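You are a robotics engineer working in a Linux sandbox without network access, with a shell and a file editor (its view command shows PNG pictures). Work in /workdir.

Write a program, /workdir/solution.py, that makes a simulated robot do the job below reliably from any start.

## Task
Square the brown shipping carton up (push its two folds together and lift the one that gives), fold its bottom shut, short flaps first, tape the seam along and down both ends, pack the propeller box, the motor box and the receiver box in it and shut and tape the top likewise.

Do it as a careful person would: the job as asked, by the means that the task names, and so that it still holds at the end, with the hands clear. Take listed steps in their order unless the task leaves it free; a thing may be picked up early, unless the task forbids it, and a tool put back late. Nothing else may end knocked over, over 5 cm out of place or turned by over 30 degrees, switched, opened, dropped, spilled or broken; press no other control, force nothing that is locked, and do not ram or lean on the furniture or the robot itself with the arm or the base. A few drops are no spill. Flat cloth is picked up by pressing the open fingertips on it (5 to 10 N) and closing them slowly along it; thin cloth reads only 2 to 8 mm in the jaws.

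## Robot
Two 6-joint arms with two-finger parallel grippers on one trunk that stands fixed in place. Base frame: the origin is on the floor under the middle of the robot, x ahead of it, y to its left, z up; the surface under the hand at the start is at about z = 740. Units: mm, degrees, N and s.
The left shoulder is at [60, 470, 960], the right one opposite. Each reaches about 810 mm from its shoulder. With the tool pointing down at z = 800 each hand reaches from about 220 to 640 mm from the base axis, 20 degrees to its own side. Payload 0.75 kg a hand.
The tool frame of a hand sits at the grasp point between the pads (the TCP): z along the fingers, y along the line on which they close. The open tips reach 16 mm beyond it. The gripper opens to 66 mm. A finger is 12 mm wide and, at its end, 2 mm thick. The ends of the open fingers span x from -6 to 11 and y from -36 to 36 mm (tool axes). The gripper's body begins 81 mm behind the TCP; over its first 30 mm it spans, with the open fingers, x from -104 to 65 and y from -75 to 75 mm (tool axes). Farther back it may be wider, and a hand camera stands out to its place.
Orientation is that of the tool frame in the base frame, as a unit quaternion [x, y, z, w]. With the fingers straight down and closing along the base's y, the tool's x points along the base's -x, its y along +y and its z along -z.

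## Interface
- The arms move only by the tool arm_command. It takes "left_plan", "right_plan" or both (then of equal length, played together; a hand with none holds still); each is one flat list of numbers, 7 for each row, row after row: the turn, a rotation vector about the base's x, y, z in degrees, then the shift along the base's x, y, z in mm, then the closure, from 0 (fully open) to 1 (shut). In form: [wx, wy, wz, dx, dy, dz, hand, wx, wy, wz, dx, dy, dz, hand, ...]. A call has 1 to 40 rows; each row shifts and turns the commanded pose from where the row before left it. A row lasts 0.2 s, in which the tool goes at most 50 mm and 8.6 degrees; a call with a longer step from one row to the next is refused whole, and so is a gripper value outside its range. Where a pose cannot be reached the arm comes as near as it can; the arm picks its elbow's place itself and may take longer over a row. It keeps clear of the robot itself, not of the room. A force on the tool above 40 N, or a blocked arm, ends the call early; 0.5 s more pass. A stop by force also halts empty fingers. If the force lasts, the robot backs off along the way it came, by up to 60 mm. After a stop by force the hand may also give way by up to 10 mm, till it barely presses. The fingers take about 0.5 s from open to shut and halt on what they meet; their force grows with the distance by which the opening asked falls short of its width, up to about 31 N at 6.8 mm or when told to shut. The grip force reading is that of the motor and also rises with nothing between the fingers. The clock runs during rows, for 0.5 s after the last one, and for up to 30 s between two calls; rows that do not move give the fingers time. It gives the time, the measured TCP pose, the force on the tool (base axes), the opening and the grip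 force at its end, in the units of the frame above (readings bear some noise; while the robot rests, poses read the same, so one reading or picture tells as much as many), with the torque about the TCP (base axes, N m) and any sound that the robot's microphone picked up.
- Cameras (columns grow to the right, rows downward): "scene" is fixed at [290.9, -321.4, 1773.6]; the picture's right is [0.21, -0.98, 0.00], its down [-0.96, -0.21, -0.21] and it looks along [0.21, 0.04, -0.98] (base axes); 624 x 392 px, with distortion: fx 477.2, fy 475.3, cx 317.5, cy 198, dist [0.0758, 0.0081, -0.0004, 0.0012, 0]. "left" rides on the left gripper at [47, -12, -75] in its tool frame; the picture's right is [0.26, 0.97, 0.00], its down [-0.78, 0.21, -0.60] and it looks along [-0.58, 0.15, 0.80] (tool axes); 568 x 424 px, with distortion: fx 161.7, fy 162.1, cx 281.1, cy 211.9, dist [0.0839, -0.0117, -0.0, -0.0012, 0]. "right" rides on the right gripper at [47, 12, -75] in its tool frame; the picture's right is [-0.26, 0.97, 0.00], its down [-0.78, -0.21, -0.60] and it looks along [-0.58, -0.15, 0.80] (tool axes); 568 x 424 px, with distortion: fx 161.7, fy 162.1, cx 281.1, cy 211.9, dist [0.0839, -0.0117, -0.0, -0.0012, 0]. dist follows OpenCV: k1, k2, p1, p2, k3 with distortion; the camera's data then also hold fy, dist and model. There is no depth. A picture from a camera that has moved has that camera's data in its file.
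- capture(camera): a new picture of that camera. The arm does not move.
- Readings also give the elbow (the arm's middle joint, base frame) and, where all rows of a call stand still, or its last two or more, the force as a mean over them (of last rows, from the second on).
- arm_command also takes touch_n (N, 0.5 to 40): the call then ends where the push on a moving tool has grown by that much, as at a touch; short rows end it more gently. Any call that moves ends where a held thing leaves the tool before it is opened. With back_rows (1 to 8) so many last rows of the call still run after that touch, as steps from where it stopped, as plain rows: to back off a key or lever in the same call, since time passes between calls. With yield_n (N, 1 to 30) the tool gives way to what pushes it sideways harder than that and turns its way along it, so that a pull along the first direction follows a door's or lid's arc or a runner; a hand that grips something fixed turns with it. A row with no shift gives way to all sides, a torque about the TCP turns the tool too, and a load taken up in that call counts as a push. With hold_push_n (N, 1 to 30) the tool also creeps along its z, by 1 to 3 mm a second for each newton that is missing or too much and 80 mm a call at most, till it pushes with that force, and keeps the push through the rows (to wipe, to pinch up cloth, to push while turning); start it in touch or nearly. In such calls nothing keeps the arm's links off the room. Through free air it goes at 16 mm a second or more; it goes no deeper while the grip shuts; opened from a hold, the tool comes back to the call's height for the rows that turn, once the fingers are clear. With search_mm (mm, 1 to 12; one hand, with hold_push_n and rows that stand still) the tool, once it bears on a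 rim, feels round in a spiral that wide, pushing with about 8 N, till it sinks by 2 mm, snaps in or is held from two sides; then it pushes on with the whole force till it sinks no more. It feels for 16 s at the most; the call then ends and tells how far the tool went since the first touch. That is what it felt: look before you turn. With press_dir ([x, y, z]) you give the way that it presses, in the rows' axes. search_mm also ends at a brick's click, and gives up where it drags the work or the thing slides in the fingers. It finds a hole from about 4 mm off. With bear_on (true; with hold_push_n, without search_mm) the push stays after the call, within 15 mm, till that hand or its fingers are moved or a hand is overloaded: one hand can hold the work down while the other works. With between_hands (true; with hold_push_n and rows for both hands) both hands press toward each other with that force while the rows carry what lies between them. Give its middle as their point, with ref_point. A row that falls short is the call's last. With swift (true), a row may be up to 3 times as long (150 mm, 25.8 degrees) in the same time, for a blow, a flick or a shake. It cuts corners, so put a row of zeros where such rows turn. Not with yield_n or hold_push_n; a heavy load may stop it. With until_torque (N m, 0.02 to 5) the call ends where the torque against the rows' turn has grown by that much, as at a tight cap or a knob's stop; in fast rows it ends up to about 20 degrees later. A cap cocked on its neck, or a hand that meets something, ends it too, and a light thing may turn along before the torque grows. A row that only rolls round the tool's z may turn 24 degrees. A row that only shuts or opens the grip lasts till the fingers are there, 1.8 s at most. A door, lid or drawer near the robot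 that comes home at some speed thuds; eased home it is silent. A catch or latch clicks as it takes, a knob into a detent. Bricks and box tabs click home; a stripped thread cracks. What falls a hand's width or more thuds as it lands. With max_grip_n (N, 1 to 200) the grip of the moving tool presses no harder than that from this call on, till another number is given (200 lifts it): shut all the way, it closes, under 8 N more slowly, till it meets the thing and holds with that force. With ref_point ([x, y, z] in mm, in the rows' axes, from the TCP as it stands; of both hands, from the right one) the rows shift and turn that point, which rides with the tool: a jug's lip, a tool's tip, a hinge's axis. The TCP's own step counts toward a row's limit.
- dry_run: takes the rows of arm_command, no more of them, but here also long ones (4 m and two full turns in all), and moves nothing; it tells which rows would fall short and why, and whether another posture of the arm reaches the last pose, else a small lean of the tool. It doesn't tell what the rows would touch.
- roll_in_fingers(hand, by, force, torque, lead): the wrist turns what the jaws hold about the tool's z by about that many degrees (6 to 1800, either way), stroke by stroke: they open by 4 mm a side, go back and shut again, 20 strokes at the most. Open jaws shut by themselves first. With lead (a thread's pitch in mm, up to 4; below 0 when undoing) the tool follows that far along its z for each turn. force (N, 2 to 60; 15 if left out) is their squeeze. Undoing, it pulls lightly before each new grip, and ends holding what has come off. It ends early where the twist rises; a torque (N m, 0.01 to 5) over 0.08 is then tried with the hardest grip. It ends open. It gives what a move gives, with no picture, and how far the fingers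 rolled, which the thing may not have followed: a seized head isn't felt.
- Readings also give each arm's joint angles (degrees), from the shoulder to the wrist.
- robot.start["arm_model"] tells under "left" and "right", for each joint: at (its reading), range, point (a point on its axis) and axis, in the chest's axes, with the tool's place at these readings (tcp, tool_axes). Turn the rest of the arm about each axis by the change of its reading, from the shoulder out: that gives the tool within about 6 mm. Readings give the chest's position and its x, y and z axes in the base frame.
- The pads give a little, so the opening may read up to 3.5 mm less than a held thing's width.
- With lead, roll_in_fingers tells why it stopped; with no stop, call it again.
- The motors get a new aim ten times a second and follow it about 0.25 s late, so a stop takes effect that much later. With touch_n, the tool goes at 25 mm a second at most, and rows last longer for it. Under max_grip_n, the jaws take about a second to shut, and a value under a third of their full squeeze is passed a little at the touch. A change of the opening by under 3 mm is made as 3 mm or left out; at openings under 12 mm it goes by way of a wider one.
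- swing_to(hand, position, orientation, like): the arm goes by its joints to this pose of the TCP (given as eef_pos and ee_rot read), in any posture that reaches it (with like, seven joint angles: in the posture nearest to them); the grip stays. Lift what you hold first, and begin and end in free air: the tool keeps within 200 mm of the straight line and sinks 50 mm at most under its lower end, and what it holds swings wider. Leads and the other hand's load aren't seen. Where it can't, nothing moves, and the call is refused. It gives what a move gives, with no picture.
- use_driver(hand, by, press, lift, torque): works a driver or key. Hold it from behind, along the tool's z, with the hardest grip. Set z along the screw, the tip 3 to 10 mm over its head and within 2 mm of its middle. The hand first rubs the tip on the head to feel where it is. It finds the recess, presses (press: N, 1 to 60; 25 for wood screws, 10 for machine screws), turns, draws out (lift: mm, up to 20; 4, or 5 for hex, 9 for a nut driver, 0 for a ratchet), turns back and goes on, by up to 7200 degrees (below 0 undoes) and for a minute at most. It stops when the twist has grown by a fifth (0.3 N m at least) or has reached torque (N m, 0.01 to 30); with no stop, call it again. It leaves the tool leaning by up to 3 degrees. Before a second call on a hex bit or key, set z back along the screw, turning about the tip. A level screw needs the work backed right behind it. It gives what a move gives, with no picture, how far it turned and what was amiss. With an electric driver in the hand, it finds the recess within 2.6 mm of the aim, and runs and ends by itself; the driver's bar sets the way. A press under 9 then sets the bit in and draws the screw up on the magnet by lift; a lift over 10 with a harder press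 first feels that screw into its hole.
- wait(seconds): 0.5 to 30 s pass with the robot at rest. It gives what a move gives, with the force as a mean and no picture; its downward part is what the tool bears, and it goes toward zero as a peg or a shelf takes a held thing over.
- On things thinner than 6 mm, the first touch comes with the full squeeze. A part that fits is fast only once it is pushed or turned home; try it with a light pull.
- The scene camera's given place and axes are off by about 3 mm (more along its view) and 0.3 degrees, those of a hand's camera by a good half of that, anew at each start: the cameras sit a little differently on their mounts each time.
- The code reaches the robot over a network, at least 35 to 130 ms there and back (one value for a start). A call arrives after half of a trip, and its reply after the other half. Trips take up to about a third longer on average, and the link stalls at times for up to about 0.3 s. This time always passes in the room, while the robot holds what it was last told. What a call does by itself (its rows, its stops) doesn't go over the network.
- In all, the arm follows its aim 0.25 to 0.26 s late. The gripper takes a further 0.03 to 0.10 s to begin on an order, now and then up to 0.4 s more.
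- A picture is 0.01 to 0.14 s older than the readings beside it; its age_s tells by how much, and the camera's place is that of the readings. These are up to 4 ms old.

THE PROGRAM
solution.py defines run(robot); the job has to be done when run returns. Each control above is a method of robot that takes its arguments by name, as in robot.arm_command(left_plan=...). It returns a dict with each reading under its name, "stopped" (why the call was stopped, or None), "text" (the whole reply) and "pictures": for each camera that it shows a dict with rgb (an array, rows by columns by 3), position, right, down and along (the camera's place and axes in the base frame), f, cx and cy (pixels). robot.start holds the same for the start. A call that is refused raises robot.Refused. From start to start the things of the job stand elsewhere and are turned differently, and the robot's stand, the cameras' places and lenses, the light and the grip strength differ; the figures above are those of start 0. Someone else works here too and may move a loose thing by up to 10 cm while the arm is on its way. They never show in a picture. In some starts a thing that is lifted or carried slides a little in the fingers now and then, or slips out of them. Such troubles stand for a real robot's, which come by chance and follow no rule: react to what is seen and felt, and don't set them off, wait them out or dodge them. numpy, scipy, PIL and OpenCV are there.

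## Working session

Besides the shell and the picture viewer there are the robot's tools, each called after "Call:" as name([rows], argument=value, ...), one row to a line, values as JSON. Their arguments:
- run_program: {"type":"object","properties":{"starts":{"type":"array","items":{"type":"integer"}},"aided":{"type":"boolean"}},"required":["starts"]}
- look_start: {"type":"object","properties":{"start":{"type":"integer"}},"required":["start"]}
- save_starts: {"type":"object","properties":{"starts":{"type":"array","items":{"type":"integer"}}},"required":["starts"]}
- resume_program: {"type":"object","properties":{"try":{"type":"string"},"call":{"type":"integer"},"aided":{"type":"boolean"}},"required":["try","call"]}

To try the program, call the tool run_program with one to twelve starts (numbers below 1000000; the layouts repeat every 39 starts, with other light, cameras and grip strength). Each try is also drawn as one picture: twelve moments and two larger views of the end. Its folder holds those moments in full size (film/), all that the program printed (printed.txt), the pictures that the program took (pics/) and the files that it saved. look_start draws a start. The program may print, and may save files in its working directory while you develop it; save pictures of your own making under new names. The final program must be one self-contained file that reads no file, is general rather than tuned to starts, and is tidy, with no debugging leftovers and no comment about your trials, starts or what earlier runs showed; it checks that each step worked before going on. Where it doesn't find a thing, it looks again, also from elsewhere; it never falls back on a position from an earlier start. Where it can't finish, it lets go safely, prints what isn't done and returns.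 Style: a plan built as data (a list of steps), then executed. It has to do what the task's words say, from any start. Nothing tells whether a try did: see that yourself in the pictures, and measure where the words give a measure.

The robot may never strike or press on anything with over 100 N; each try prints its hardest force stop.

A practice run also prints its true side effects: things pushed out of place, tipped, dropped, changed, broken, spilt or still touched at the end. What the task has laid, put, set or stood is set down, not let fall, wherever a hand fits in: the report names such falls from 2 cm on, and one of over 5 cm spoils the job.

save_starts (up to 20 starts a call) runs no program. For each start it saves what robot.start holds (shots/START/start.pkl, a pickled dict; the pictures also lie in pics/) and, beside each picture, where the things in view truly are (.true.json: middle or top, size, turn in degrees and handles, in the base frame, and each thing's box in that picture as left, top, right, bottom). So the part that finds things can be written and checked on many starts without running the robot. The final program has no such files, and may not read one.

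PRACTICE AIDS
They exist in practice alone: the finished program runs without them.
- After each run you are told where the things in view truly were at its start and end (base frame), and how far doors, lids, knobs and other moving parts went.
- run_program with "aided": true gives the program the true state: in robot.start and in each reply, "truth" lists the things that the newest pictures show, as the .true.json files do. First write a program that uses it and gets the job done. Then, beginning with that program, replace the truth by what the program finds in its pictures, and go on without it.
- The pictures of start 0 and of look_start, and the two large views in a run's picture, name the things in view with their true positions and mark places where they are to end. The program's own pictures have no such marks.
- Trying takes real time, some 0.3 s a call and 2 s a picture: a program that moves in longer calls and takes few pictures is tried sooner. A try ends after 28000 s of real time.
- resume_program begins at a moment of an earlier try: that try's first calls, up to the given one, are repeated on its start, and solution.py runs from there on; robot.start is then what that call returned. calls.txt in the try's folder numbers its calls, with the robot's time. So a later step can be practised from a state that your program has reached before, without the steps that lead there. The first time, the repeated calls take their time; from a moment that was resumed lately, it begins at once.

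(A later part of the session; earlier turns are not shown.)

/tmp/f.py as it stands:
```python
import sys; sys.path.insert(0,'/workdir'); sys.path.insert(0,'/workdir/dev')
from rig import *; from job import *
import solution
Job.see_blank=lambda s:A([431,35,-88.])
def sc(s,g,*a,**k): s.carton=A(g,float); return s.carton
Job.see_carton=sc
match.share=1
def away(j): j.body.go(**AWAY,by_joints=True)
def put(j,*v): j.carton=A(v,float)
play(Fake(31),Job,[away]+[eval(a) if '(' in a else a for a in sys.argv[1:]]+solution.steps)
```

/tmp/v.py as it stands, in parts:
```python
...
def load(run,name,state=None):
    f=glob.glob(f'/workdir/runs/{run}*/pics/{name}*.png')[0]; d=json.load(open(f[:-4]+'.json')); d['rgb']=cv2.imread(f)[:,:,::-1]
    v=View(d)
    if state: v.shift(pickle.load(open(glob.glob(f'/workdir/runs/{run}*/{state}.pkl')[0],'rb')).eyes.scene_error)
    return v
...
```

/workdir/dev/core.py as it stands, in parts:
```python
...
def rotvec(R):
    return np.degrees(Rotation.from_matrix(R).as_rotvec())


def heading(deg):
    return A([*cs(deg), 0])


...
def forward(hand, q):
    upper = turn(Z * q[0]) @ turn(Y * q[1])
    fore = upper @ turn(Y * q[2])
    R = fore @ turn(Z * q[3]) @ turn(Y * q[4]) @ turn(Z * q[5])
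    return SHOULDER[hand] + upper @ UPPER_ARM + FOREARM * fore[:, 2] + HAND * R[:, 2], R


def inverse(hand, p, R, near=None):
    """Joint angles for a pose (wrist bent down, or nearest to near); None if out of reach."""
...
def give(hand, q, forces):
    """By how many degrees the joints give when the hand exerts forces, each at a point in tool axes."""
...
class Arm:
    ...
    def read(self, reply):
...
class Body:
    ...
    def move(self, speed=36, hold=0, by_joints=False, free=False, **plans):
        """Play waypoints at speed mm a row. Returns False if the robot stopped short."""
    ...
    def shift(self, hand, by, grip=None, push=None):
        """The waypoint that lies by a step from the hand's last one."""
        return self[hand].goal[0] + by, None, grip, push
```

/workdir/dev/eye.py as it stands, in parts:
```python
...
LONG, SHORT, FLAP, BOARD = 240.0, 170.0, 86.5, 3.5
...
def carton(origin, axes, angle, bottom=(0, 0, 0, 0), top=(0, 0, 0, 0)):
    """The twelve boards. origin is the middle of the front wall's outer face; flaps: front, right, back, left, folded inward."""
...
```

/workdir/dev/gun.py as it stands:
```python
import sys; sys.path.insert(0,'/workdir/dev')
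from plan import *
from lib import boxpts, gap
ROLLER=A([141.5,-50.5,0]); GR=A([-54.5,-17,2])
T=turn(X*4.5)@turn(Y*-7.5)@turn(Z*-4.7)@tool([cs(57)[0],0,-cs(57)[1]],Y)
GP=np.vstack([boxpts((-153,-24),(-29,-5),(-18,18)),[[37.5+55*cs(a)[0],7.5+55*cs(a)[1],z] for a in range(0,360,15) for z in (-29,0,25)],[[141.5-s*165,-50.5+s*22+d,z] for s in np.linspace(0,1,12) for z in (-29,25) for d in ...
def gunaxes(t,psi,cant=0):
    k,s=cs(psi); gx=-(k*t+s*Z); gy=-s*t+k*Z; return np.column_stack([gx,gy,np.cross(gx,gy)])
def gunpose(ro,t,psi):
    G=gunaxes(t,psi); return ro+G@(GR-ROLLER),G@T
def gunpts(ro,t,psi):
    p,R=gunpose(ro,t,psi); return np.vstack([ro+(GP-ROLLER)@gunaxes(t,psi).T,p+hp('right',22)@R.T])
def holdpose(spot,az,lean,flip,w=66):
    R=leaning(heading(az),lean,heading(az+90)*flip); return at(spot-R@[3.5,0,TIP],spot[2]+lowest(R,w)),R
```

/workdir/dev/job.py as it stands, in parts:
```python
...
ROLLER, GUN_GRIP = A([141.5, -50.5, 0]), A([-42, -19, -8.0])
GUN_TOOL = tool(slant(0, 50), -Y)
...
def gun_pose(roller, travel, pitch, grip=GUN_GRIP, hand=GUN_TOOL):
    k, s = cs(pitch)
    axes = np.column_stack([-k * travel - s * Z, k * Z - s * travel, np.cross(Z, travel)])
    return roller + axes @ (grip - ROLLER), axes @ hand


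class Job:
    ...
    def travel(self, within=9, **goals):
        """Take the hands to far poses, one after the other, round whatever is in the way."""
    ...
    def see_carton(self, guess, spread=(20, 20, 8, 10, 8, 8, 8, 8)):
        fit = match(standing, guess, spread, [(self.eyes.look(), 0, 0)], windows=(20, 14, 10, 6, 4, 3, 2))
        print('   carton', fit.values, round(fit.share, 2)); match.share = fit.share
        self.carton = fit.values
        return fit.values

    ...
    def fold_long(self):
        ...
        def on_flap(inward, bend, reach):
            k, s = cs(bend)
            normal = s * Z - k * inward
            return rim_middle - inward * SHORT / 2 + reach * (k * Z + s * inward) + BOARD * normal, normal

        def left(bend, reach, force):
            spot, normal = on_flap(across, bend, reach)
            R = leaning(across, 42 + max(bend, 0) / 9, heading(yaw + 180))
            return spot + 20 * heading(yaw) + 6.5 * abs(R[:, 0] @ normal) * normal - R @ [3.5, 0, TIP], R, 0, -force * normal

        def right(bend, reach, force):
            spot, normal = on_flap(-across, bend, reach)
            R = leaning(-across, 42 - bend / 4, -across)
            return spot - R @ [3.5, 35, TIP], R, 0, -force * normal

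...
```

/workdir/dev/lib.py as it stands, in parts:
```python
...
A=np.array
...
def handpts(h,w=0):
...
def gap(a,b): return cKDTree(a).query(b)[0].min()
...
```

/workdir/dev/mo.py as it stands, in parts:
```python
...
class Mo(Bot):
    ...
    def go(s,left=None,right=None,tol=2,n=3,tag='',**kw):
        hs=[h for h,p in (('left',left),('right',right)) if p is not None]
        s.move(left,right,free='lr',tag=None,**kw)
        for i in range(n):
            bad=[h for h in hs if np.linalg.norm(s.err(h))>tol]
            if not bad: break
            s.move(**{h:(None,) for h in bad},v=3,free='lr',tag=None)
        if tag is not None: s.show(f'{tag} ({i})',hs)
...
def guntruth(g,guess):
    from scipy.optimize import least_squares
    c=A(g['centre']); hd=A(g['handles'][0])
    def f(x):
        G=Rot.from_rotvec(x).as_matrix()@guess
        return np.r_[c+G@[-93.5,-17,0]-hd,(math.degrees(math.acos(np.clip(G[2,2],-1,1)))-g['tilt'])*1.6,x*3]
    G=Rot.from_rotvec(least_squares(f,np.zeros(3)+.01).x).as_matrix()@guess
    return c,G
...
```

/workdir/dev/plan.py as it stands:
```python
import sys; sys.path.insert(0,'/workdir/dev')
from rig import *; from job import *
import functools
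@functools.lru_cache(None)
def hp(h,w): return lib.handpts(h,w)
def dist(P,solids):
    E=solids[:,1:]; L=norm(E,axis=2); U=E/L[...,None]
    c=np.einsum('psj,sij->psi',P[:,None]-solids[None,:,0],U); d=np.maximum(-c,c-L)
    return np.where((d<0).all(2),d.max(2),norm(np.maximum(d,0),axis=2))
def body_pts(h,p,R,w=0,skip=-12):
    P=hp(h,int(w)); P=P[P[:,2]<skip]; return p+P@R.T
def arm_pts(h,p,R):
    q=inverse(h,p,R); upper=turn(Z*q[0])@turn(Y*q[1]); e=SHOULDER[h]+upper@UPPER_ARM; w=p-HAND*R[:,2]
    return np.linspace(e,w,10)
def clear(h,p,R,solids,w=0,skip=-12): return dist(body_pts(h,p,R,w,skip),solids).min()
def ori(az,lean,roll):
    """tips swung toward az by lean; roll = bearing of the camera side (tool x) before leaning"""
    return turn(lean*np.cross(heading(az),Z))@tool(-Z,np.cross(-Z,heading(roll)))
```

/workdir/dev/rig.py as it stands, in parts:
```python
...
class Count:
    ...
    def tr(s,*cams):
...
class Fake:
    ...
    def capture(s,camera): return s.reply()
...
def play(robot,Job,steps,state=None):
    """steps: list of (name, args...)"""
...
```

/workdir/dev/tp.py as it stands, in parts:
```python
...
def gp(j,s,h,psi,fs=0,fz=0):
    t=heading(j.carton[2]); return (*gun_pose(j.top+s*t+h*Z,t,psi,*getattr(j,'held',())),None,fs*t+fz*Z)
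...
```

Call:
resume_program(try="061_start31", call=205, aided=true)

```text
start 31: the program ran to its end; ended at 293 s after 20 calls; force stops 0; side effects: spares carton front bottom is still touched; spares gun is still touched; picture: runs/062_start31/film.png
truly, at the start (base frame, mm): brown shipping carton middle [416.0, -46.0, 742.0], turned -87.0 degrees; propeller box middle [431.0, 207.0, 757.0], turned -108.0 degrees; brown shipping carton inside top [371.0, -48.0, 828.0], turned -87.0 degrees; motor box middle [327.0, 258.0, 760.0], turned 94.0 degrees; receiver box middle [642.0, 177.0, 755.0], turned 137.0 degrees; brown shipping carton left bottom flap middle [324.0, -15.0, 749.0], turned to 0.0 degrees (shut 90.0, open 0.0); brown shipping carton front bottom flap middle [322.0, -50.0, 742.0], turned to 0.0 degrees (shut 90.0, open 0.0); brown shipping carton left wall middle [414.0, -11.0, 749.0], turned to 2.0 degrees (shut 90.0, open 0.0); brown shipping carton back bottom flap middle [330.0, -220.0, 752.0], turned to 0.0 degrees (shut 90.0, open 0.0); brown shipping carton left top flap middle [504.0, -6.0, 749.0], turned to 0.0 degrees (shut 90.0, open 0.0); brown shipping carton back wall middle [424.0, -215.0, 752.0], turned to 178.0 degrees (shut 90.0, open 0.0); brown shipping carton front top flap middle [510.0, -41.0, 742.0], turned to 0.0 degrees (shut 90.0, open 0.0); brown shipping carton back top flap middle [518.0, -211.0, 752.0], turned to 0.0 degrees (shut 90.0, open 0.0)
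truly, at the end (base frame, mm): brown shipping carton middle [400.0, -22.0, 876.0], turned 160.0 degrees; propeller box middle [430.0, 234.0, 757.0], turned -109.0 degrees; brown shipping carton inside top [369.0, -104.0, 921.0], turned 160.0 degrees; motor box middle [327.0, 258.0, 760.0], turned 94.0 degrees; receiver box middle [642.0, 177.0, 755.0], turned 137.0 degrees; brown shipping carton front bottom flap middle [384.0, -63.0, 927.0], turned to 90.4 degrees (shut 90.0, open 0.0); red tape gun middle [156.0, -25.0, 982.0], turned -25.0 degrees; brown shipping carton right bottom flap middle [292.0, -77.0, 919.0], turned to 95.1 degrees (shut 90.0, open 0.0); brown shipping carton back bottom flap middle [348.0, -142.0, 927.0], turned to 90.4 degrees (shut 90.0, open 0.0); brown shipping carton left bottom flap middle [441.0, -129.0, 920.0], turned to 93.6 degrees (shut 90.0, open 0.0); brown shipping carton right wall middle [252.0, -60.0, 876.0], turned to 87.7 degrees (shut 90.0, open 0.0); brown shipping carton front top flap middle [399.0, -23.0, 783.0], turned to 0.1 degrees (shut 90.0, open 0.0); brown shipping carton left wall middle [480.0, -145.0, 876.0], turned to 87.7 degrees (shut 90.0, open 0.0); brown shipping carton back wall middle [333.0, -183.0, 876.0], turned to 92.3 degrees (shut 90.0, open 0.0); brown shipping carton right top flap middle [253.0, -60.0, 787.0], turned to 1.1 degrees (shut 90.0, open 0.0); brown shipping carton back top flap middle [333.0, -182.0, 783.0], turned to 0.7 degrees (shut 90.0, open 0.0)
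truly, parts that move: brown shipping carton left bottom flap turns from 90 (shut) to 0 (open) degrees: 0 at the start, 0 to 93.6 on the way, 93.6 at the end; brown shipping carton front bottom flap turns from 90 (shut) to 0 (open) degrees: 0 at the start, 0 to 90.4 on the way, 90.4 at the end; brown shipping carton left wall turns from 90 (shut) to 0 (open) degrees: 2 at the start, 2 to 87.7 on the way, 87.7 at the end; brown shipping carton back bottom flap turns from 90 (shut) to 0 (open) degrees: 0 at the start, 0 to 90.5 on the way, 90.4 at the end; brown shipping carton left top flap turns from 90 (shut) to 0 (open) degrees: 0 at the start, -1 to 0 on the way, -0.9 at the end; brown shipping carton back wall turns from 90 (shut) to 0 (open) degrees: 178 at the start, 92.3 to 178 on the way, 92.3 at the end; brown shipping carton front top flap turns from 90 (shut) to 0 (open) degrees: 0 at the start, 0 to 0.1 on the way, 0.1 at the end; brown shipping carton back top flap turns from 90 (shut) to 0 (open) degrees: 0 at the start, 0 to 0.9 on the way, 0.7 at the end
```

```bash
cd /workdir; dev/L grep -v saved
```

```text
/workdir/runs/062_start31
== roll (-90, 8, 40, 2, -11)
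[206 274s]  R p[353 -99 1083] e[13 -18 -7] r[-2 1 -2] F[9 -4 6] w23
    truth [399.0, -22.0, 876.0] 160.0 90 BBF=90 fBF=90 LBF=94 RBF=98 BW=92 LW=88
    roller [ 470. -160.  940.] [-113.7   18.4    9. ] psi 37 cant 2 tcp [-49. -14.  -8.] slip [-1.  1. -5.]
== hop
[208 278s]  L p[374 -31 944] e[1 1 -4] r[0 0 0] F[-1 1 18] w66
    truth [399.0, -22.0, 876.0] 160.0 90 BBF=90 fBF=90 LBF=94 RBF=98 BW=92 LW=88
    roller [ 449. -148.  941.] [-90.   14.2   9.6] psi 37 cant 5 tcp [-49. -14.  -8.] slip [ 0.  4. -5.]
== roll (-30, 8, 38, 3, -11)
[210 280s]  R p[269 -59 1077] e[-10 0 -8] r[-2 1 2] F[-1 -8 0] w23
    truth [399.0, -22.0, 876.0] 160.0 90 BBF=90 fBF=90 LBF=94 RBF=98 BW=92 LW=88 RW=88
    roller [ 390. -127.  941.] [-27.7  14.4  10.1] psi 34 cant 7 tcp [-49. -13.  -7.] slip [ 1.  5. -6.]
== roll (40, 8, 36, 3, -11)
[212 283s] [('heard', 'snap')] R p[199 -34 1072] e[-9 -2 -8] r[-2 2 2] F[2 -8 0] w23
    truth [399.0, -22.0, 876.0] 160.0 90 BBF=90 fBF=90 LBF=94 RBF=98 BW=92 LW=88 RW=88
    roller [ 324. -104.  943.] [42.  14.9 11.7] psi 32 cant 7 tcp [-48. -13.  -6.] slip [ 1.  5. -6.]
== roll (105, 8, 33, 3, -11)
[214 286s]  R p[131 -11 1064] e[-9 -3 -9] r[-2 2 2] F[3 -8 0] w23
    truth [399.0, -22.0, 876.0] 160.0 90 BBF=90 fBF=90 LBF=94 RBF=98 BW=92 LW=88 RW=88
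    roller [262. -82. 941.] [107.8  15.5  10.3] psi 29 cant 7 tcp [-48. -13.  -5.] slip [ 1.  5. -6.]
== roll (125, 8, 30, 3, -8)
[216 287s]  R p[103 -2 1056] e[-12 -3 -9] r[0 3 1] F[3 -8 -5] w22
    truth [399.0, -22.0, 876.0] 160.0 90 BBF=90 fBF=90 LBF=94 RBF=96 BW=92 LW=88 RW=88
    roller [226. -67. 921.] [147.1  13.8  -9.8] psi 33 cant 4 tcp [-48. -13.  -6.] slip [ 0.  4. -1.]
== roll (142, 6, 30, 2, -2) (148, -8, 30, 0, 0)
[218 289s]  R p[95 7 1055] e[1 -2 5] r[1 1 0] F[1 -1 -1] w22
    truth [399.0, -22.0, 876.0] 160.0 90 BBF=90 fBF=90 LBF=94 RBF=96 BW=92 LW=88 RW=88
    roller [222. -58. 924.] [153.6   7.3  -6.7] psi 31 cant 3 tcp [-48. -13.  -6.] slip [ 0.  4. -0.]
== roll (135, -15, 30, -6, -2)
[220 290s] [('heard', 'rip')] R p[112 4 1041] e[6 -1 -2] r[1 1 -1] F[-8 14 -5] w22
    truth [399.0, -22.0, 876.0] 160.0 90 BBF=90 fBF=90 LBF=94 RBF=95 BW=92 LW=88 RW=88
    roller [236. -62. 907.] [139.5   6.4 -23.8] psi 33 cant 2 tcp [-49. -13.  -7.] slip [-1.  4.  1.]
== roll (135, -35, 30, -7, -3)
[222 291s] [('heard', 'rip')] R p[114 1 1023] e[8 -4 0] r[1 1 -1] F[-5 2 0] w22
    truth [400.0, -22.0, 876.0] 160.0 90 BBF=90 fBF=90 LBF=94 RBF=95 BW=92 LW=88 RW=88
    roller [236. -64. 886.] [138.9   8.4 -44.5] psi 34 cant 2 tcp [-49. -13.  -7.] slip [-0.  4.  1.]
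== roll (135, -60, 30, -7, -3)
[224 293s]  R p[114 0 998] e[8 -4 0] r[1 1 -1] F[-5 3 0] w22
    truth [400.0, -22.0, 876.0] 160.0 90 BBF=90 fBF=90 LBF=94 RBF=95 BW=92 LW=88 RW=88
    roller [237. -64. 861.] [138.    8.1 -69.5] psi 34 cant 2 tcp [-49. -13.  -6.] slip [-0.  4.  1.]
```

```bash
cd /workdir; ls runs/062_start31/pics | tail -22 | tr '\n' ' '; python3 - <<'E'
import cv2,glob,numpy as np
f=sorted(glob.glob('runs/062_start31/pics/*scene.png'))
ims=[cv2.resize(cv2.imread(x)[110:350,150:450],None,fx=1.7,fy=1.7,interpolation=cv2.INTER_CUBIC) for x in (f[-10],f[-9],f[-8],f[-7],f[-5],f[-1])]
cv2.imwrite('v/a.png',np.vstack([np.hstack(ims[:3]),np.hstack(ims[3:])]))
E
```

```text
252_scene.json 252_scene.png 254_scene.json 254_scene.png 256_scene.json 256_scene.png 258_scene.json 258_scene.png 260_scene.json 260_scene.png 262_scene.json 262_scene.png 264_scene.json 264_scene.png 266_scene.json 266_scene.png 268_scene.json 268_scene.png 270_scene.json 270_scene.png 272_scene.json 272_scene.png 
```

View /workdir/v/a.png

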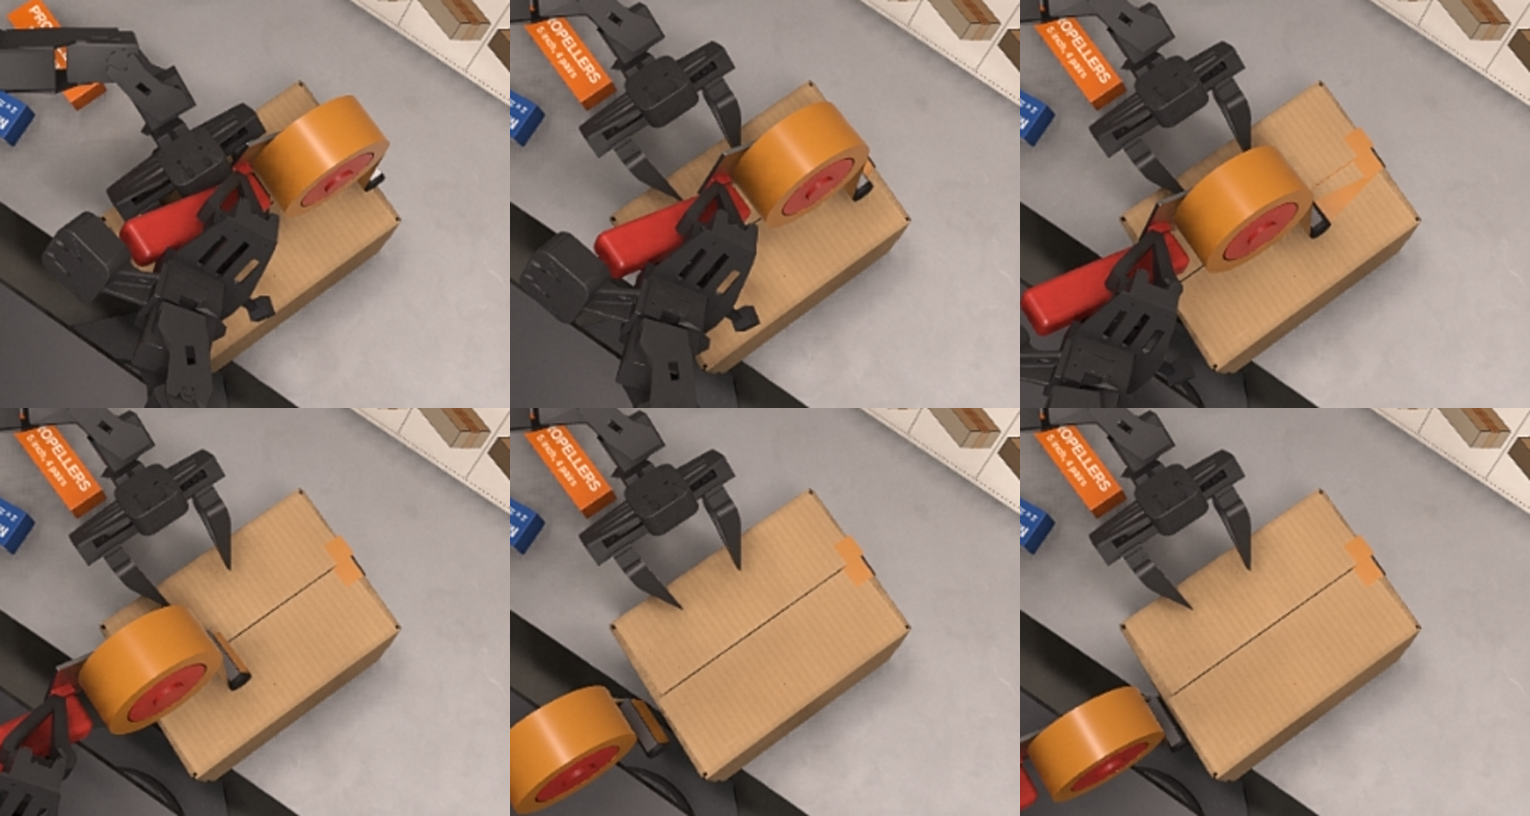

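```bash
cd /workdir; cat > /tmp/r.py <<'E'
import sys,pickle; sys.path.insert(0,'/workdir/dev')
from tp import *
import gun as G
j=pickle.load(open('/workdir/runs/061_start31/203.pkl','rb')); L=j.body['left']; t=heading(160); n=heading(250)
import lib
HP=lib.handpts('left',66); HR=lib.handpts('right',22)
for ds,dn in ((0,0),(30,0),(60,0),(0,-66),(-20,-66)):
  LP=L.p+ds*t+dn*n+HP@L.R.T
  for psi in (40,50,60):
    out=[]
    for s in (-110,-100,-90,-60,0,60,120):
        p,R=gun_pose(j.top+s*t+8*Z,t,psi,*j.held); ax=R@j.held[1].T
        P=np.vstack([p+(G.GP-j.held[0])@ax.T,p+HR@R.T]); out.append(lib.gap(P,LP))
    print(ds,dn,psi,A(out).round())
B=A([t,n,Z])
for s,h,psi in ((-135,-55,86),(-135,-10,72),(-105,8,60),(-105,8,40),(0,8,40),(0,8,25),(110,8,30),(135,-50,30)):
    p,R=gun_pose(j.top+s*t+h*Z,t,psi,*j.held); q=inverse('right',p,R); pt=j.held[1].T@(ROLLER-j.held[0])
    def ro(q): p,R=forward('right',q); return p+R@pt
    C=A([B@(ro(q+give('right',q,[(pt,f)]))-ro(q)) for f in B]); J=A([B@(ro(q+FRICTION*e)-ro(q)) for e in np.eye(6)])
    print(s,h,psi,q.round(),C.round(1).tolist(),'fric',abs(J).sum(0).round())
E
python3 /tmp/r.py
```

```text
0 0 40 [ 1.  1.  2.  1.  2.  4. 23.]
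0 0 50 [ 5.  1.  1.  1.  4.  4. 18.]
0 0 60 [19. 15.  6.  5.  4.  2. 10.]
30 0 40 [1. 1. 1. 2. 2. 3. 6.]
30 0 50 [20. 15. 10.  1.  4.  4.  5.]
30 0 60 [38. 30. 23.  6.  3.  4.  2.]
60 0 40 [9. 7. 7. 1. 1. 2. 4.]
60 0 50 [37. 32. 26. 10.  1.  4.  4.]
60 0 60 [64. 55. 47. 23.  5.  4.  2.]
0 -66 40 [55. 51. 47. 35. 32. 29. 54.]
0 -66 50 [58. 57. 52. 38. 30. 29. 52.]
0 -66 60 [66. 61. 57. 41. 29. 29. 50.]
-20 -66 40 [47. 43. 39. 27. 31. 34. 70.]
-20 -66 50 [52. 47. 43. 28. 33. 31. 68.]
-20 -66 60 [57. 52. 46. 29. 30. 29. 66.]
-135 -55 86 [ 26.  20.  70.  30.  61. -54.] [[5.3, -2.5, -0.1], [-2.5, 3.1, -1.1], [-0.1, -1.1, 1.9]] fric [6. 5. 9.]
-135 -10 72 [ 35.   9.  78.  15.  52. -48.] [[5.4, -2.5, -0.6], [-2.5, 2.9, -0.9], [-0.6, -0.9, 2.1]] fric [ 5.  5. 10.]
-105 8 60 [ 48.  -0.  91.  -7.  42. -31.] [[5.2, -2.1, -1.0], [-2.1, 2.4, -0.8], [-1.0, -0.8, 2.3]] fric [ 4.  5. 10.]
-105 8 40 [ 64.  -3. 107. -56.  36.   9.] [[4.2, -1.8, -1.2], [-1.8, 2.3, -0.9], [-1.2, -0.8, 2.9]] fric [ 3.  5. 10.]
0 8 40 [ 82.  -2. 106. -61.  51.  21.] [[4.3, -1.1, -1.2], [-1.1, 1.8, -1.0], [-1.2, -1.0, 2.7]] fric [3. 5. 8.]
0 8 25 [ 91.   5. 111. -80.  61.  36.] [[3.5, -1.1, -0.8], [-1.1, 2.0, -1.2], [-0.8, -1.2, 2.9]] fric [3. 5. 8.]
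110 8 30 [104.  11.  98. -70.  72.  33.] [[3.7, -0.4, -0.9], [-0.4, 1.7, -1.2], [-0.9, -1.2, 2.6]] fric [4. 4. 7.]
135 -50 30 [107.  18. 100. -72.  72.  43.] [[3.7, -0.3, -0.7], [-0.3, 2.0, -1.3], [-0.7, -1.3, 2.4]] fric [5. 5. 7.]
```

```bash
cd /workdir; cat >> dev/tp.py <<'E'
def quiet_gun(j,cam='right'):
    j.robot.truth={}; j.robot.capture(camera=cam); g=j.robot.truth.get('red tape gun'); a=j.body['right']
    if type(j.robot.r).__name__=='Fake': return A([0,0,0])
    c,G=mo.guntruth(g,a.R@j.held[1].T); j.held=G.T@(a.p-c),G.T@a.R
    t=heading(j.carton[2]); B=A([t,np.cross(Z,t),Z]); loc=B@(c+G@ROLLER-j.top); cc=j.robot.truth.get('c',{})
    print('      ro',loc.round(),'psi %.0f cant %.0f yaw %.0f'%(math.degrees(math.atan2(-G[2,0],G[2,1])),math.degrees(G[2,2]),math.degrees(G[:,2]@t)),'tcp',j.held[0].round(),rotvec(j.held[1]@GUN_TOOL.T).round(),cc.get('centre'),cc.get('yaw'))
    return loc
def lay(j,*segs):
    n=heading(j.carton[2]+90); j.bias=getattr(j,'bias',0)
    for seg in segs:
        pts=[gp(j,*p) for p in (seg if isinstance(seg,list) else [seg])]
        j.body.move(right=[(p[0]+j.bias*n,*p[1:]) for p in pts],speed=8)
        j.bias-=0.6*quiet_gun(j)[1]; 
def along(j,ds):
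    b=j.body; d=ds*heading(j.carton[2])
    b.move(left=[b.shift('left',0,None,-7*Z),b.shift('left',d),b.shift('left',d,None,-14*Z)],speed=10); j.robot.tr()
E
cat > solution.py <<'E'
import sys; sys.path.insert(0,'/workdir/dev')
from tp import *
steps=[(along,35),(lay,[(-137,-60,88),(-135,-60,88,6)],(-135,-40,86,6),(-135,-22,82,6),(-135,-8,76,5),(-133,6,68,2.5),[(-126,15,62,1),(-114,15,60,1),(-112,9,60,1,-4)],(-104,9,58,3,-10)),hop,
(lay,(-80,9,48,4,-10),(-50,9,40,4,-10),(-15,9,38,4,-10),(20,9,36,4,-10),(55,9,35,4,-10),(90,9,34,4,-10),(112,9,33,4,-10))]
def run(robot):
    play(robot,Job,steps,'061_start31/191.pkl')
E
```

```text
(no output)
```

Call:
resume_program(try="061_start31", call=191, aided=true)

```text
start 31: the program ran to its end; ended at 290 s after 32 calls; force stops 0; side effects: spares carton back bottom is still touched; spares gun is still touched; spares carton front bottom is still touched; picture: runs/063_start31/film.png
truly, at the start (base frame, mm): brown shipping carton middle [416.0, -46.0, 742.0], turned -87.0 degrees; propeller box middle [431.0, 207.0, 757.0], turned -108.0 degrees; brown shipping carton inside top [371.0, -48.0, 828.0], turned -87.0 degrees; motor box middle [327.0, 258.0, 760.0], turned 94.0 degrees; receiver box middle [642.0, 177.0, 755.0], turned 137.0 degrees; brown shipping carton left bottom flap middle [324.0, -15.0, 749.0], turned to 0.0 degrees (shut 90.0, open 0.0); brown shipping carton front bottom flap middle [322.0, -50.0, 742.0], turned to 0.0 degrees (shut 90.0, open 0.0); brown shipping carton left wall middle [414.0, -11.0, 749.0], turned to 2.0 degrees (shut 90.0, open 0.0); brown shipping carton back bottom flap middle [330.0, -220.0, 752.0], turned to 0.0 degrees (shut 90.0,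 open 0.0); brown shipping carton left top flap middle [504.0, -6.0, 749.0], turned to 0.0 degrees (shut 90.0, open 0.0); brown shipping carton back wall middle [424.0, -215.0, 752.0], turned to 178.0 degrees (shut 90.0, open 0.0); brown shipping carton front top flap middle [510.0, -41.0, 742.0], turned to 0.0 degrees (shut 90.0, open 0.0); brown shipping carton back top flap middle [518.0, -211.0, 752.0], turned to 0.0 degrees (shut 90.0, open 0.0)
truly, at the end (base frame, mm): brown shipping carton middle [380.0, 74.0, 876.0], turned 159.0 degrees; propeller box middle [430.0, 234.0, 757.0], turned -109.0 degrees; brown shipping carton inside top [349.0, -7.0, 921.0], turned 159.0 degrees; motor box middle [327.0, 258.0, 760.0], turned 94.0 degrees; receiver box middle [642.0, 177.0, 755.0], turned 137.0 degrees; brown shipping carton back bottom flap middle [328.0, -45.0, 927.0], turned to 90.4 degrees (shut 90.0, open 0.0); brown shipping carton front bottom flap middle [365.0, 35.0, 934.0], turned to 80.5 degrees (shut 90.0, open 0.0); red tape gun middle [171.0, -32.0, 1058.0], turned -18.0 degrees; brown shipping carton right bottom flap middle [272.0, 21.0, 919.0], turned to 95.0 degrees (shut 90.0, open 0.0); brown shipping carton left bottom flap middle [420.0, -32.0, 920.0], turned to 93.6 degrees (shut 90.0, open 0.0); brown shipping carton back wall middle [312.0, -85.0, 876.0], turned to 92.3 degrees (shut 90.0, open 0.0); brown shipping carton right wall middle [232.0, 38.0, 876.0], turned to 87.7 degrees (shut 90.0, open 0.0); brown shipping carton left wall middle [460.0, -49.0, 876.0], turned to 87.7 degrees (shut 90.0, open 0.0); brown shipping carton back top flap middle [312.0, -86.0, 783.0], turned to -1.2 degrees (shut 90.0, open 0.0); brown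 shipping carton right top flap middle [233.0, 38.0, 786.0], turned to 1.1 degrees (shut 90.0, open 0.0)
truly, parts that move: brown shipping carton left bottom flap turns from 90 (shut) to 0 (open) degrees: 0 at the start, 0 to 95.7 on the way, 93.6 at the end; brown shipping carton front bottom flap turns from 90 (shut) to 0 (open) degrees: 0 at the start, 0 to 89.6 on the way, 80.5 at the end; brown shipping carton left wall turns from 90 (shut) to 0 (open) degrees: 2 at the start, 2 to 89.9 on the way, 87.7 at the end; brown shipping carton back bottom flap turns from 90 (shut) to 0 (open) degrees: 0 at the start, 0 to 90.6 on the way, 90.4 at the end; brown shipping carton left top flap turns from 90 (shut) to 0 (open) degrees: 0 at the start, -1 to 0 on the way, -0.9 at the end; brown shipping carton back wall turns from 90 (shut) to 0 (open) degrees: 178 at the start, 90.1 to 178 on the way, 92.3 at the end; brown shipping carton front top flap turns from 90 (shut) to 0 (open) degrees: 0 at the start, 0 to 0 on the way, 0 at the end; brown shipping carton back top flap turns from 90 (shut) to 0 (open) degrees: 0 at the start, -1.2 to 0.9 on the way, -1.2 at the end
```

```bash
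cd /workdir; dev/L
```

```text
/workdir/runs/063_start31
== along 35
[192 264s]  L p[323 -80 944] e[6 2 -5] r[0 -1 0] F[5 -6 16] w66
    truth [389.0, -13.0, 876.0] 159.0 90 BBF=91 fBF=87 LBF=95 RBF=95 BW=90 LW=90 RW=90
    roller [ 512. -155.  878.] [-151.8   -1.3  -53. ] psi 86 cant 0 tcp [-52. -15. -12.] slip [-2.  1. -1.]
   saved 193
== lay [(-137, -60, 88), (-135, -60, 88, 6)] (-135, -40, 86, 6) (-135, -22, 82, 6) (-135, -8, 76, 5) (-133, 6, 68, 2.5) [(-126, 15, 62, 1), (-114, 15, 60, 1), (-112, 9, 6
[194 266s]  R p[517 -140 1072] e[-10 8 7] r[1 0 2] F[10 2 -2] w22
      ro [-124.   -8.  -54.] psi 88 cant -1 yaw -1 tcp [-52. -16. -11.] [-2.  0. -1.] [389.0, -12.0, 876.0] 159.0
[196 267s]  R p[510 -142 1087] e[-8 10 0] r[1 0 2] F[8 1 -7] w22
      ro [-123.    1.  -39.] psi 86 cant -0 yaw -5 tcp [-52. -15. -12.] [ 1.  1. -1.] [389.0, -12.0, 876.0] 159.0
[198 268s]  R p[498 -135 1105] e[-8 11 0] r[1 0 2] F[17 6 -1] w22
      ro [-122.   -7.  -23.] psi 83 cant -1 yaw -1 tcp [-52. -15. -11.] [-0.  1. -1.] [389.0, -12.0, 876.0] 159.0
[200 270s]  R p[477 -133 1120] e[-8 10 1] r[1 0 2] F[17 6 2] w22
      ro [-123.   -2.   -6.] psi 76 cant -1 yaw -1 tcp [-51. -15. -11.] [-1.  1. -1.] [389.0, -12.0, 876.0] 159.0
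[202 271s]  R p[451 -128 1130] e[-7 7 2] r[1 1 1] F[12 8 1] w22
      ro [-122.    4.    7.] psi 68 cant -0 yaw -3 tcp [-51. -14. -11.] [ 1.  1. -2.] [389.0, -12.0, 876.0] 159.0
[204 273s]  R p[414 -118 1122] e[0 -1 -3] r[-1 0 1] F[6 3 3] w22
      ro [-113.    9.    7.] psi 60 cant 0 yaw 1 tcp [-50. -15. -11.] [-0.  1. -1.] [389.0, -13.0, 876.0] 159.0
[206 274s]  R p[402 -110 1111] e[0 -3 -11] r[-2 0 2] F[7 1 6] w22
      ro [-116.   10.    4.] psi 54 cant 3 yaw -2 tcp [-50. -14.  -9.] [ 0.  2. -4.] [389.0, -13.0, 876.0] 159.0
   saved 207
== hop
[208 278s]  L p[337 -22 945] e[-3 -1 -4] r[0 0 -1] F[6 -7 19] w66
    truth [380.0, 74.0, 876.0] 159.0 90 BBF=90 fBF=80 LBF=94 RBF=95 BW=92 RW=88
    roller [ 443. -133.  920.] [-79.8   2.  -11.4] psi 61 cant 1 tcp [-51. -14.  -9.] slip [ 0.  1. -1.]
   saved 209
== lay (-80, 9, 48, 4, -10) (-50, 9, 40, 4, -10) (-15, 9, 38, 4, -10) (20, 9, 36, 4, -10) (55, 9, 35, 4, -10) (90, 9, 34, 4, -10) (112, 9, 33, 4, -10)
[210 280s]  R p[356 -90 1089] e[2 -6 -18] r[-2 2 0] F[13 9 1] w22
      ro [-78.   6. -13.] psi 50 cant 2 yaw -0 tcp [-50. -13.  -9.] [-0.  2. -3.] [380.0, 74.0, 876.0] 159.0
[212 282s]  R p[292 -60 1086] e[-14 3 -6] r[-1 1 3] F[0 2 6] w23
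      ro [-44. -11.  10.] psi 37 cant 1 yaw -3 tcp [-50. -12.  -8.] [-1.  1. -7.] [380.0, 74.0, 876.0] 159.0
[214 284s]  R p[256 -57 1087] e[-11 -1 -1] r[-2 0 3] F[3 4 4] w23
      ro [-8. -1. 10.] psi 37 cant 1 yaw -3 tcp [-50. -13.  -7.] [-2.  1. -7.] [380.0, 74.0, 876.0] 159.0
[216 286s]  R p[219 -45 1082] e[-9 0 -1] r[-3 0 3] F[1 -7 2] w23
      ro [26.  2. 10.] psi 35 cant 3 yaw -3 tcp [-50. -13.  -7.] [-1.  1. -6.] [380.0, 74.0, 876.0] 159.0
[218 287s]  R p[183 -31 1079] e[-10 0 -2] r[-3 0 3] F[2 -8 4] w23
      ro [61.  1. 10.] psi 34 cant 3 yaw -3 tcp [-50. -13.  -6.] [-1.  1. -6.] [380.0, 74.0, 876.0] 159.0
[220 289s]  R p[148 -19 1076] e[-10 -1 -2] r[-3 0 3] F[3 -8 4] w23
      ro [96.  1. 10.] psi 33 cant 3 yaw -3 tcp [-50. -12.  -6.] [-1.  1. -6.] [380.0, 74.0, 876.0] 159.0
[222 290s]  R p[125 -11 1073] e[-11 -2 -3] r[-3 0 3] F[3 -8 2] w23
      ro [116.   0.  11.] psi 31 cant 3 yaw -4 tcp [-51. -12.  -6.] [-1.  1. -7.] [380.0, 74.0, 876.0] 159.0
   saved 223
```

```bash
cd /workdir; ls runs/063_start31/pics runs/061_start31/pics | grep png | tr '\n' ' '; python3 - <<'E'
import cv2,glob,numpy as np
f=sorted(glob.glob('runs/063_start31/pics/*right.png')); g=sorted(glob.glob('runs/061_start31/pics/*right.png')); h=sorted(glob.glob('runs/060_start31/pics/*right.png'))
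ims=[cv2.imread(x) for x in (h[-1],g[-1],f[-11],f[-8],f[-4],f[-1])]
cv2.imwrite('v/a.png',np.vstack([np.hstack(ims[:3]),np.hstack(ims[3:])]))
E
```

```text
227_right.png 231_scene.png 232_right.png 235_scene.png 236_right.png 238_scene.png 240_scene.png 242_scene.png 244_scene.png 246_scene.png 248_scene.png 250_scene.png 237_right.png 240_scene.png 242_right.png 244_right.png 246_right.png 248_right.png 250_right.png 252_right.png 254_right.png 256_scene.png 258_right.png 260_right.png 262_right.png 264_right.png 266_right.png 268_right.png 270_right.png 
```

View /workdir/v/a.png

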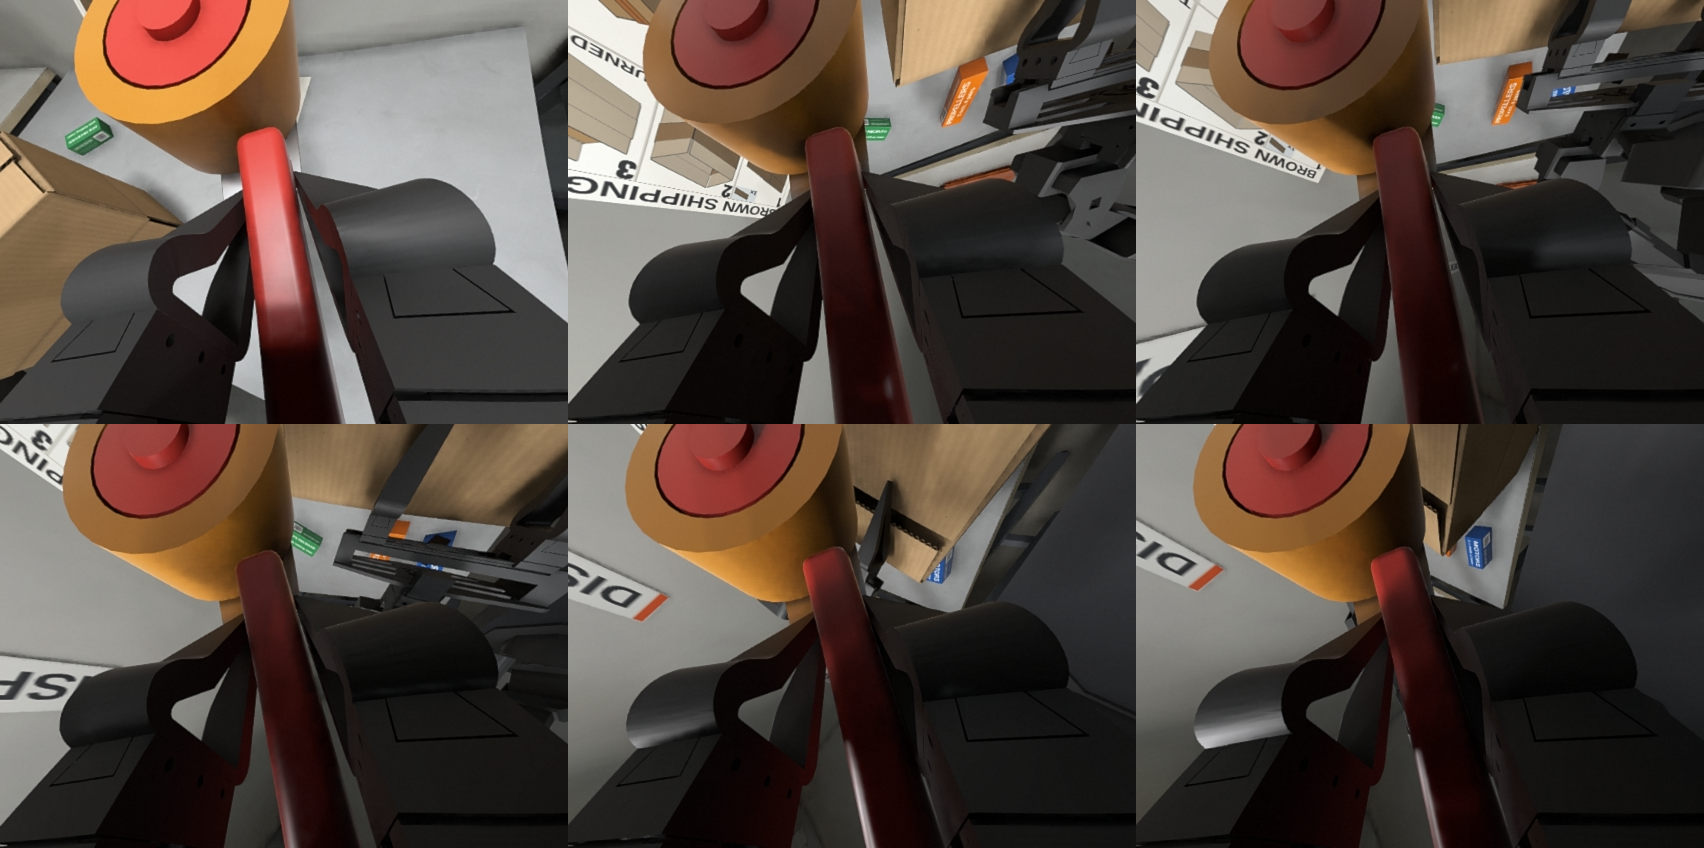

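```bash
cd /workdir; python3 - <<'E'
s=open('dev/job.py').read()
s=s.replace("return rim_middle - inward * SHORT / 2 + reach","return rim_middle + 42 * heading(yaw) - inward * SHORT / 2 + reach")
s=s.replace("spot + 20 * heading(yaw) + 6.5","spot + 16 * heading(yaw) + 6.5")
open('dev/job.py','w').write(s)
s=open('dev/tp.py').read()
s+='''
def seetop(j):
    j.see_carton(j.carton,(8,8,3,2,0,0,0,0)); j.top[:2]=j.carton[:2]; print('    true',j.robot.truth.get('c inside top') or [ (k,v) for k,v in j.robot.truth.items() if 'inside' in k])
def approach(j):
    j.held=GUN_GRIP,GUN_TOOL
    j.travel(right=gp(j,-162,-55,88),within=3); quiet_gun(j)
    j.body.go(right=gp(j,-150,-60,88)); quiet_gun(j)
'''
open('dev/tp.py','w').write(s)
E
cat > solution.py <<'E'
import sys; sys.path.insert(0,'/workdir/dev')
from tp import *
steps=['fold_long',seetop,'take_gun',approach,(lay,[(-137,-60,88),(-135,-60,88,6)],(-135,-40,86,6),(-135,-22,82,6),(-135,-8,76,5),(-133,6,68,3),[(-126,15,62,1.5),(-112,14,60,2),(-108,9,60,2,-4)],(-100,9,60,4,-10),(-78,9,58,4,-10),(-78,9,58,1,-3)),hop,
(lay,(-78,9,50,3,-10),(-50,9,42,4,-10),(-15,9,38,4,-10),(20,9,36,4,-10),(55,9,35,4,-10),(90,9,34,4,-10),(110,9,33,4,-10))]
def run(robot):
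    play(robot,Job,steps,'059_start31/142.pkl')
E
python3 /tmp/f.py "(put,370,-100,-200,88,-5,95,-5,95)" | grep -E "==|hh|Err|Trou" | head -40
```

```text
== away
        hh 188 plat 204 tab 299 thing 999 l[-24 -36 126   4  81 -25] q6>81 r[ 24 -36 126  -4  81  25] q6>81
== put 370 -100 -200 88 -5 95 -5 95
== fold_long
        hh 378 plat 138 tab 187 thing 999 l[-40  26  90 -48  58  94] q6>58
        hh 270 plat 113 tab 187 thing 999 r[ 27 -26 144  55  37   9] q6>36
        hh 214 plat 113 tab 187 thing 999 l[-44  28  86 -47  57  90] q6>57 r[ 32 -21 141  56  33  11] q6>33
        hh 198 plat 115 tab 187 thing 999 l[-44  28  85 -47  57  89] q6>56 r[ 35 -20 137  47  33  22] q6>32
        hh 135 plat 120 tab 188 thing 999 l[-46  28  85 -47  57  89] q6>56 r[ 44  -9 123  24  38  49] q6>34
        hh 114 plat 101 tab 183 thing 999 l[-44  28  85 -47  57  89] q6>56 r[ 49   4 114  10  46  63] q6>39
        hh 129 plat 100 tab 180 thing 999 l[-42  22  80 -43  67  82] q6>57 r[ 49   4 114  10  46  63] q6>46
        hh 58 plat 100 tab 180 thing 999 l[-49  27  74 -45  63  78] q6>63 r[ 49   4 114  10  46  63] q6>45
        hh 34 plat 100 tab 182 thing 999 l[-51  31  73 -49  59  79] q6>59 r[ 49   4 114  10  46  63] q6>45
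        hh 16 plat 100 tab 180 thing 999 l[-53  37  73 -55  53  86] q6>53 r[ 49   4 114  10  46  63] q6>46
        hh 18 plat 99 tab 173 thing 999 l[-53  38  74 -54  53  86] q6>53 r[ 49   3 113  10  46  63] q6>46
        hh 39 plat 99 tab 173 thing 999 r[ 46  -9 111   9  60  63] q6>49
        hh 104 plat 99 tab 173 thing 999 r[ 24 -36 126  -4  81  25] q6>64
== seetop
== take_gun
        hh 239 plat 67 tab 114 thing 999 r[-19   1 144  71  23  75] q6>23
        hh 335 plat 60 tab 24 thing 999 r[-16  23 141 120  24  25] q6>21
        hh 338 plat 74 tab 24 thing 999 r[-16  23 141 120  24  25] q6>24
        hh 330 plat 78 tab 37 thing 999 r[-14  -6 133  84  29  75] q6>20
== approach
        hh 166 plat 99 tab 173 thing 999 r[ 24  24  63  30  63 -54] q6>30
        hh 163 plat 99 tab 173 thing 999 r[ 24  25  64  30  63 -54] q6>63
        hh 151 plat 99 tab 173 thing 999 r[ 25  23  68  30  61 -54] q6>61
== lay [(-137, -60, 88), (-135, -60, 88, 6)] (-135, -40, 86, 6) (-135, -22, 82, 6) (-135, -8, 76, 5) (-133, 6, 68, 3) [(-126, 15, 62, 1.5), (-112, 14, 60, 2), (-108, 9, 60, 2, -4)] (-100, 9, 60, 4, -10) (-78, 9, 58, 4, -10) (-78, 9, 58, 1, -3)
        hh 119 plat 99 tab 173 thing 999 r[ 28  21  72  31  60 -52] q6>59
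        hh 119 plat 99 tab 173 thing 999 r[ 29  19  71  29  61 -50] q6>60
        hh 116 plat 99 tab 173 thing 999 r[ 32  16  72  25  59 -49] q6>59
        hh 108 plat 99 tab 173 thing 999 r[ 35  11  76  18  54 -46] q6>54
        hh 98 plat 99 tab 173 thing 999 r[ 40   6  83   7  47 -41] q6>47
        hh 63 plat 99 tab 173 thing 999 r[ 49   0  93 -11  40 -27] q6>40
        hh 44 plat 99 tab 173 thing 999 r[ 51   1  94 -11  41 -25] q6>41
        hh 24 plat 99 tab 173 thing 999 r[ 56  -1  98 -19  40 -16] q6>40
        hh 33 plat 99 tab 173 thing 999 r[ 55  -2  97 -21  40 -17] q6>40
== hop
        hh 15 plat 101 tab 174 thing 999 l[-46  31  85 -57  56  95] q6>53
== lay (-78, 9, 50, 3, -10) (-50, 9, 42, 4, -10) (-15, 9, 38, 4, -10) (20, 9, 36, 4, -10) (55, 9, 35, 4, -10) (90, 9, 34, 4, -10) (110, 9, 33, 4, -10)
```

```bash
cd /workdir; sed -i 's/(-78,9,58,4,-10),(-78,9,58,1,-3)/(-88,9,60,4,-10),(-88,9,60,1,-3)/; s/(lay,(-78,9,50,3,-10)/(lay,(-80,9,52,3,-10)/' solution.py
```

```text
(no output)
```

Call:
resume_program(try="059_start31", call=142, aided=true)

```text
start 31: the program ran to its end; ended at 285 s after 71 calls; force stops 0; side effects: spares carton front bottom is still touched; spares gun is still touched; picture: runs/064_start31/film.png
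truly, at the start (base frame, mm): brown shipping carton middle [416.0, -46.0, 742.0], turned -87.0 degrees; propeller box middle [431.0, 207.0, 757.0], turned -108.0 degrees; brown shipping carton inside top [371.0, -48.0, 828.0], turned -87.0 degrees; motor box middle [327.0, 258.0, 760.0], turned 94.0 degrees; receiver box middle [642.0, 177.0, 755.0], turned 137.0 degrees; brown shipping carton left bottom flap middle [324.0, -15.0, 749.0], turned to 0.0 degrees (shut 90.0, open 0.0); brown shipping carton front bottom flap middle [322.0, -50.0, 742.0], turned to 0.0 degrees (shut 90.0, open 0.0); brown shipping carton left wall middle [414.0, -11.0, 749.0], turned to 2.0 degrees (shut 90.0, open 0.0); brown shipping carton back bottom flap middle [330.0, -220.0, 752.0], turned to 0.0 degrees (shut 90.0, open 0.0); brown shipping carton left top flap middle [504.0, -6.0, 749.0], turned to 0.0 degrees (shut 90.0, open 0.0); brown shipping carton back wall middle [424.0, -215.0, 752.0], turned to 178.0 degrees (shut 90.0, open 0.0); brown shipping carton front top flap middle [510.0, -41.0, 742.0], turned to 0.0 degrees (shut 90.0, open 0.0); brown shipping carton back top flap middle [518.0, -211.0, 752.0], turned to 0.0 degrees (shut 90.0, open 0.0)
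truly, at the end (base frame, mm): brown shipping carton middle [399.0, -21.0, 876.0], turned 160.0 degrees; propeller box middle [430.0, 234.0, 757.0], turned -109.0 degrees; brown shipping carton inside top [369.0, -103.0, 921.0], turned 160.0 degrees; motor box middle [327.0, 258.0, 760.0], turned 94.0 degrees; receiver box middle [642.0, 177.0, 755.0], turned 137.0 degrees; brown shipping carton front bottom flap middle [384.0, -62.0, 927.0], turned to 90.4 degrees (shut 90.0, open 0.0); brown shipping carton right bottom flap middle [291.0, -76.0, 919.0], turned to 95.1 degrees (shut 90.0, open 0.0); red tape gun middle [168.0, -25.0, 1058.0], turned -18.0 degrees; brown shipping carton right wall middle [251.0, -60.0, 876.0], turned to 87.7 degrees (shut 90.0, open 0.0); brown shipping carton back bottom flap middle [348.0, -141.0, 927.0], turned to 90.3 degrees (shut 90.0, open 0.0); brown shipping carton left bottom flap middle [440.0, -127.0, 920.0], turned to 93.6 degrees (shut 90.0, open 0.0); brown shipping carton back wall middle [333.0, -182.0, 876.0], turned to 92.3 degrees (shut 90.0, open 0.0); brown shipping carton left wall middle [480.0, -144.0, 876.0], turned to 87.7 degrees (shut 90.0, open 0.0); brown shipping carton back top flap middle [333.0, -181.0, 783.0], turned to 0.6 degrees (shut 90.0, open 0.0)
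truly, parts that move: brown shipping carton left bottom flap turns from 90 (shut) to 0 (open) degrees: 0 at the start, 0 to 103.1 on the way, 93.6 at the end; brown shipping carton front bottom flap turns from 90 (shut) to 0 (open) degrees: 0 at the start, -1.4 to 90.4 on the way, 90.4 at the end; brown shipping carton left wall turns from 90 (shut) to 0 (open) degrees: 2 at the start, 2 to 87.7 on the way, 87.7 at the end; brown shipping carton back bottom flap turns from 90 (shut) to 0 (open) degrees: 0 at the start, -27.7 to 90.4 on the way, 90.3 at the end; brown shipping carton left top flap turns from 90 (shut) to 0 (open) degrees: 0 at the start, -1 to 0 on the way, -0.9 at the end; brown shipping carton back wall turns from 90 (shut) to 0 (open) degrees: 178 at the start, 92.3 to 178 on the way, 92.3 at the end; brown shipping carton front top flap turns from 90 (shut) to 0 (open) degrees: 0 at the start, 0 to 2 on the way, 0.3 at the end; brown shipping carton back top flap turns from 90 (shut) to 0 (open) degrees: 0 at the start, -0.9 to 0.9 on the way, 0.6 at the end
```

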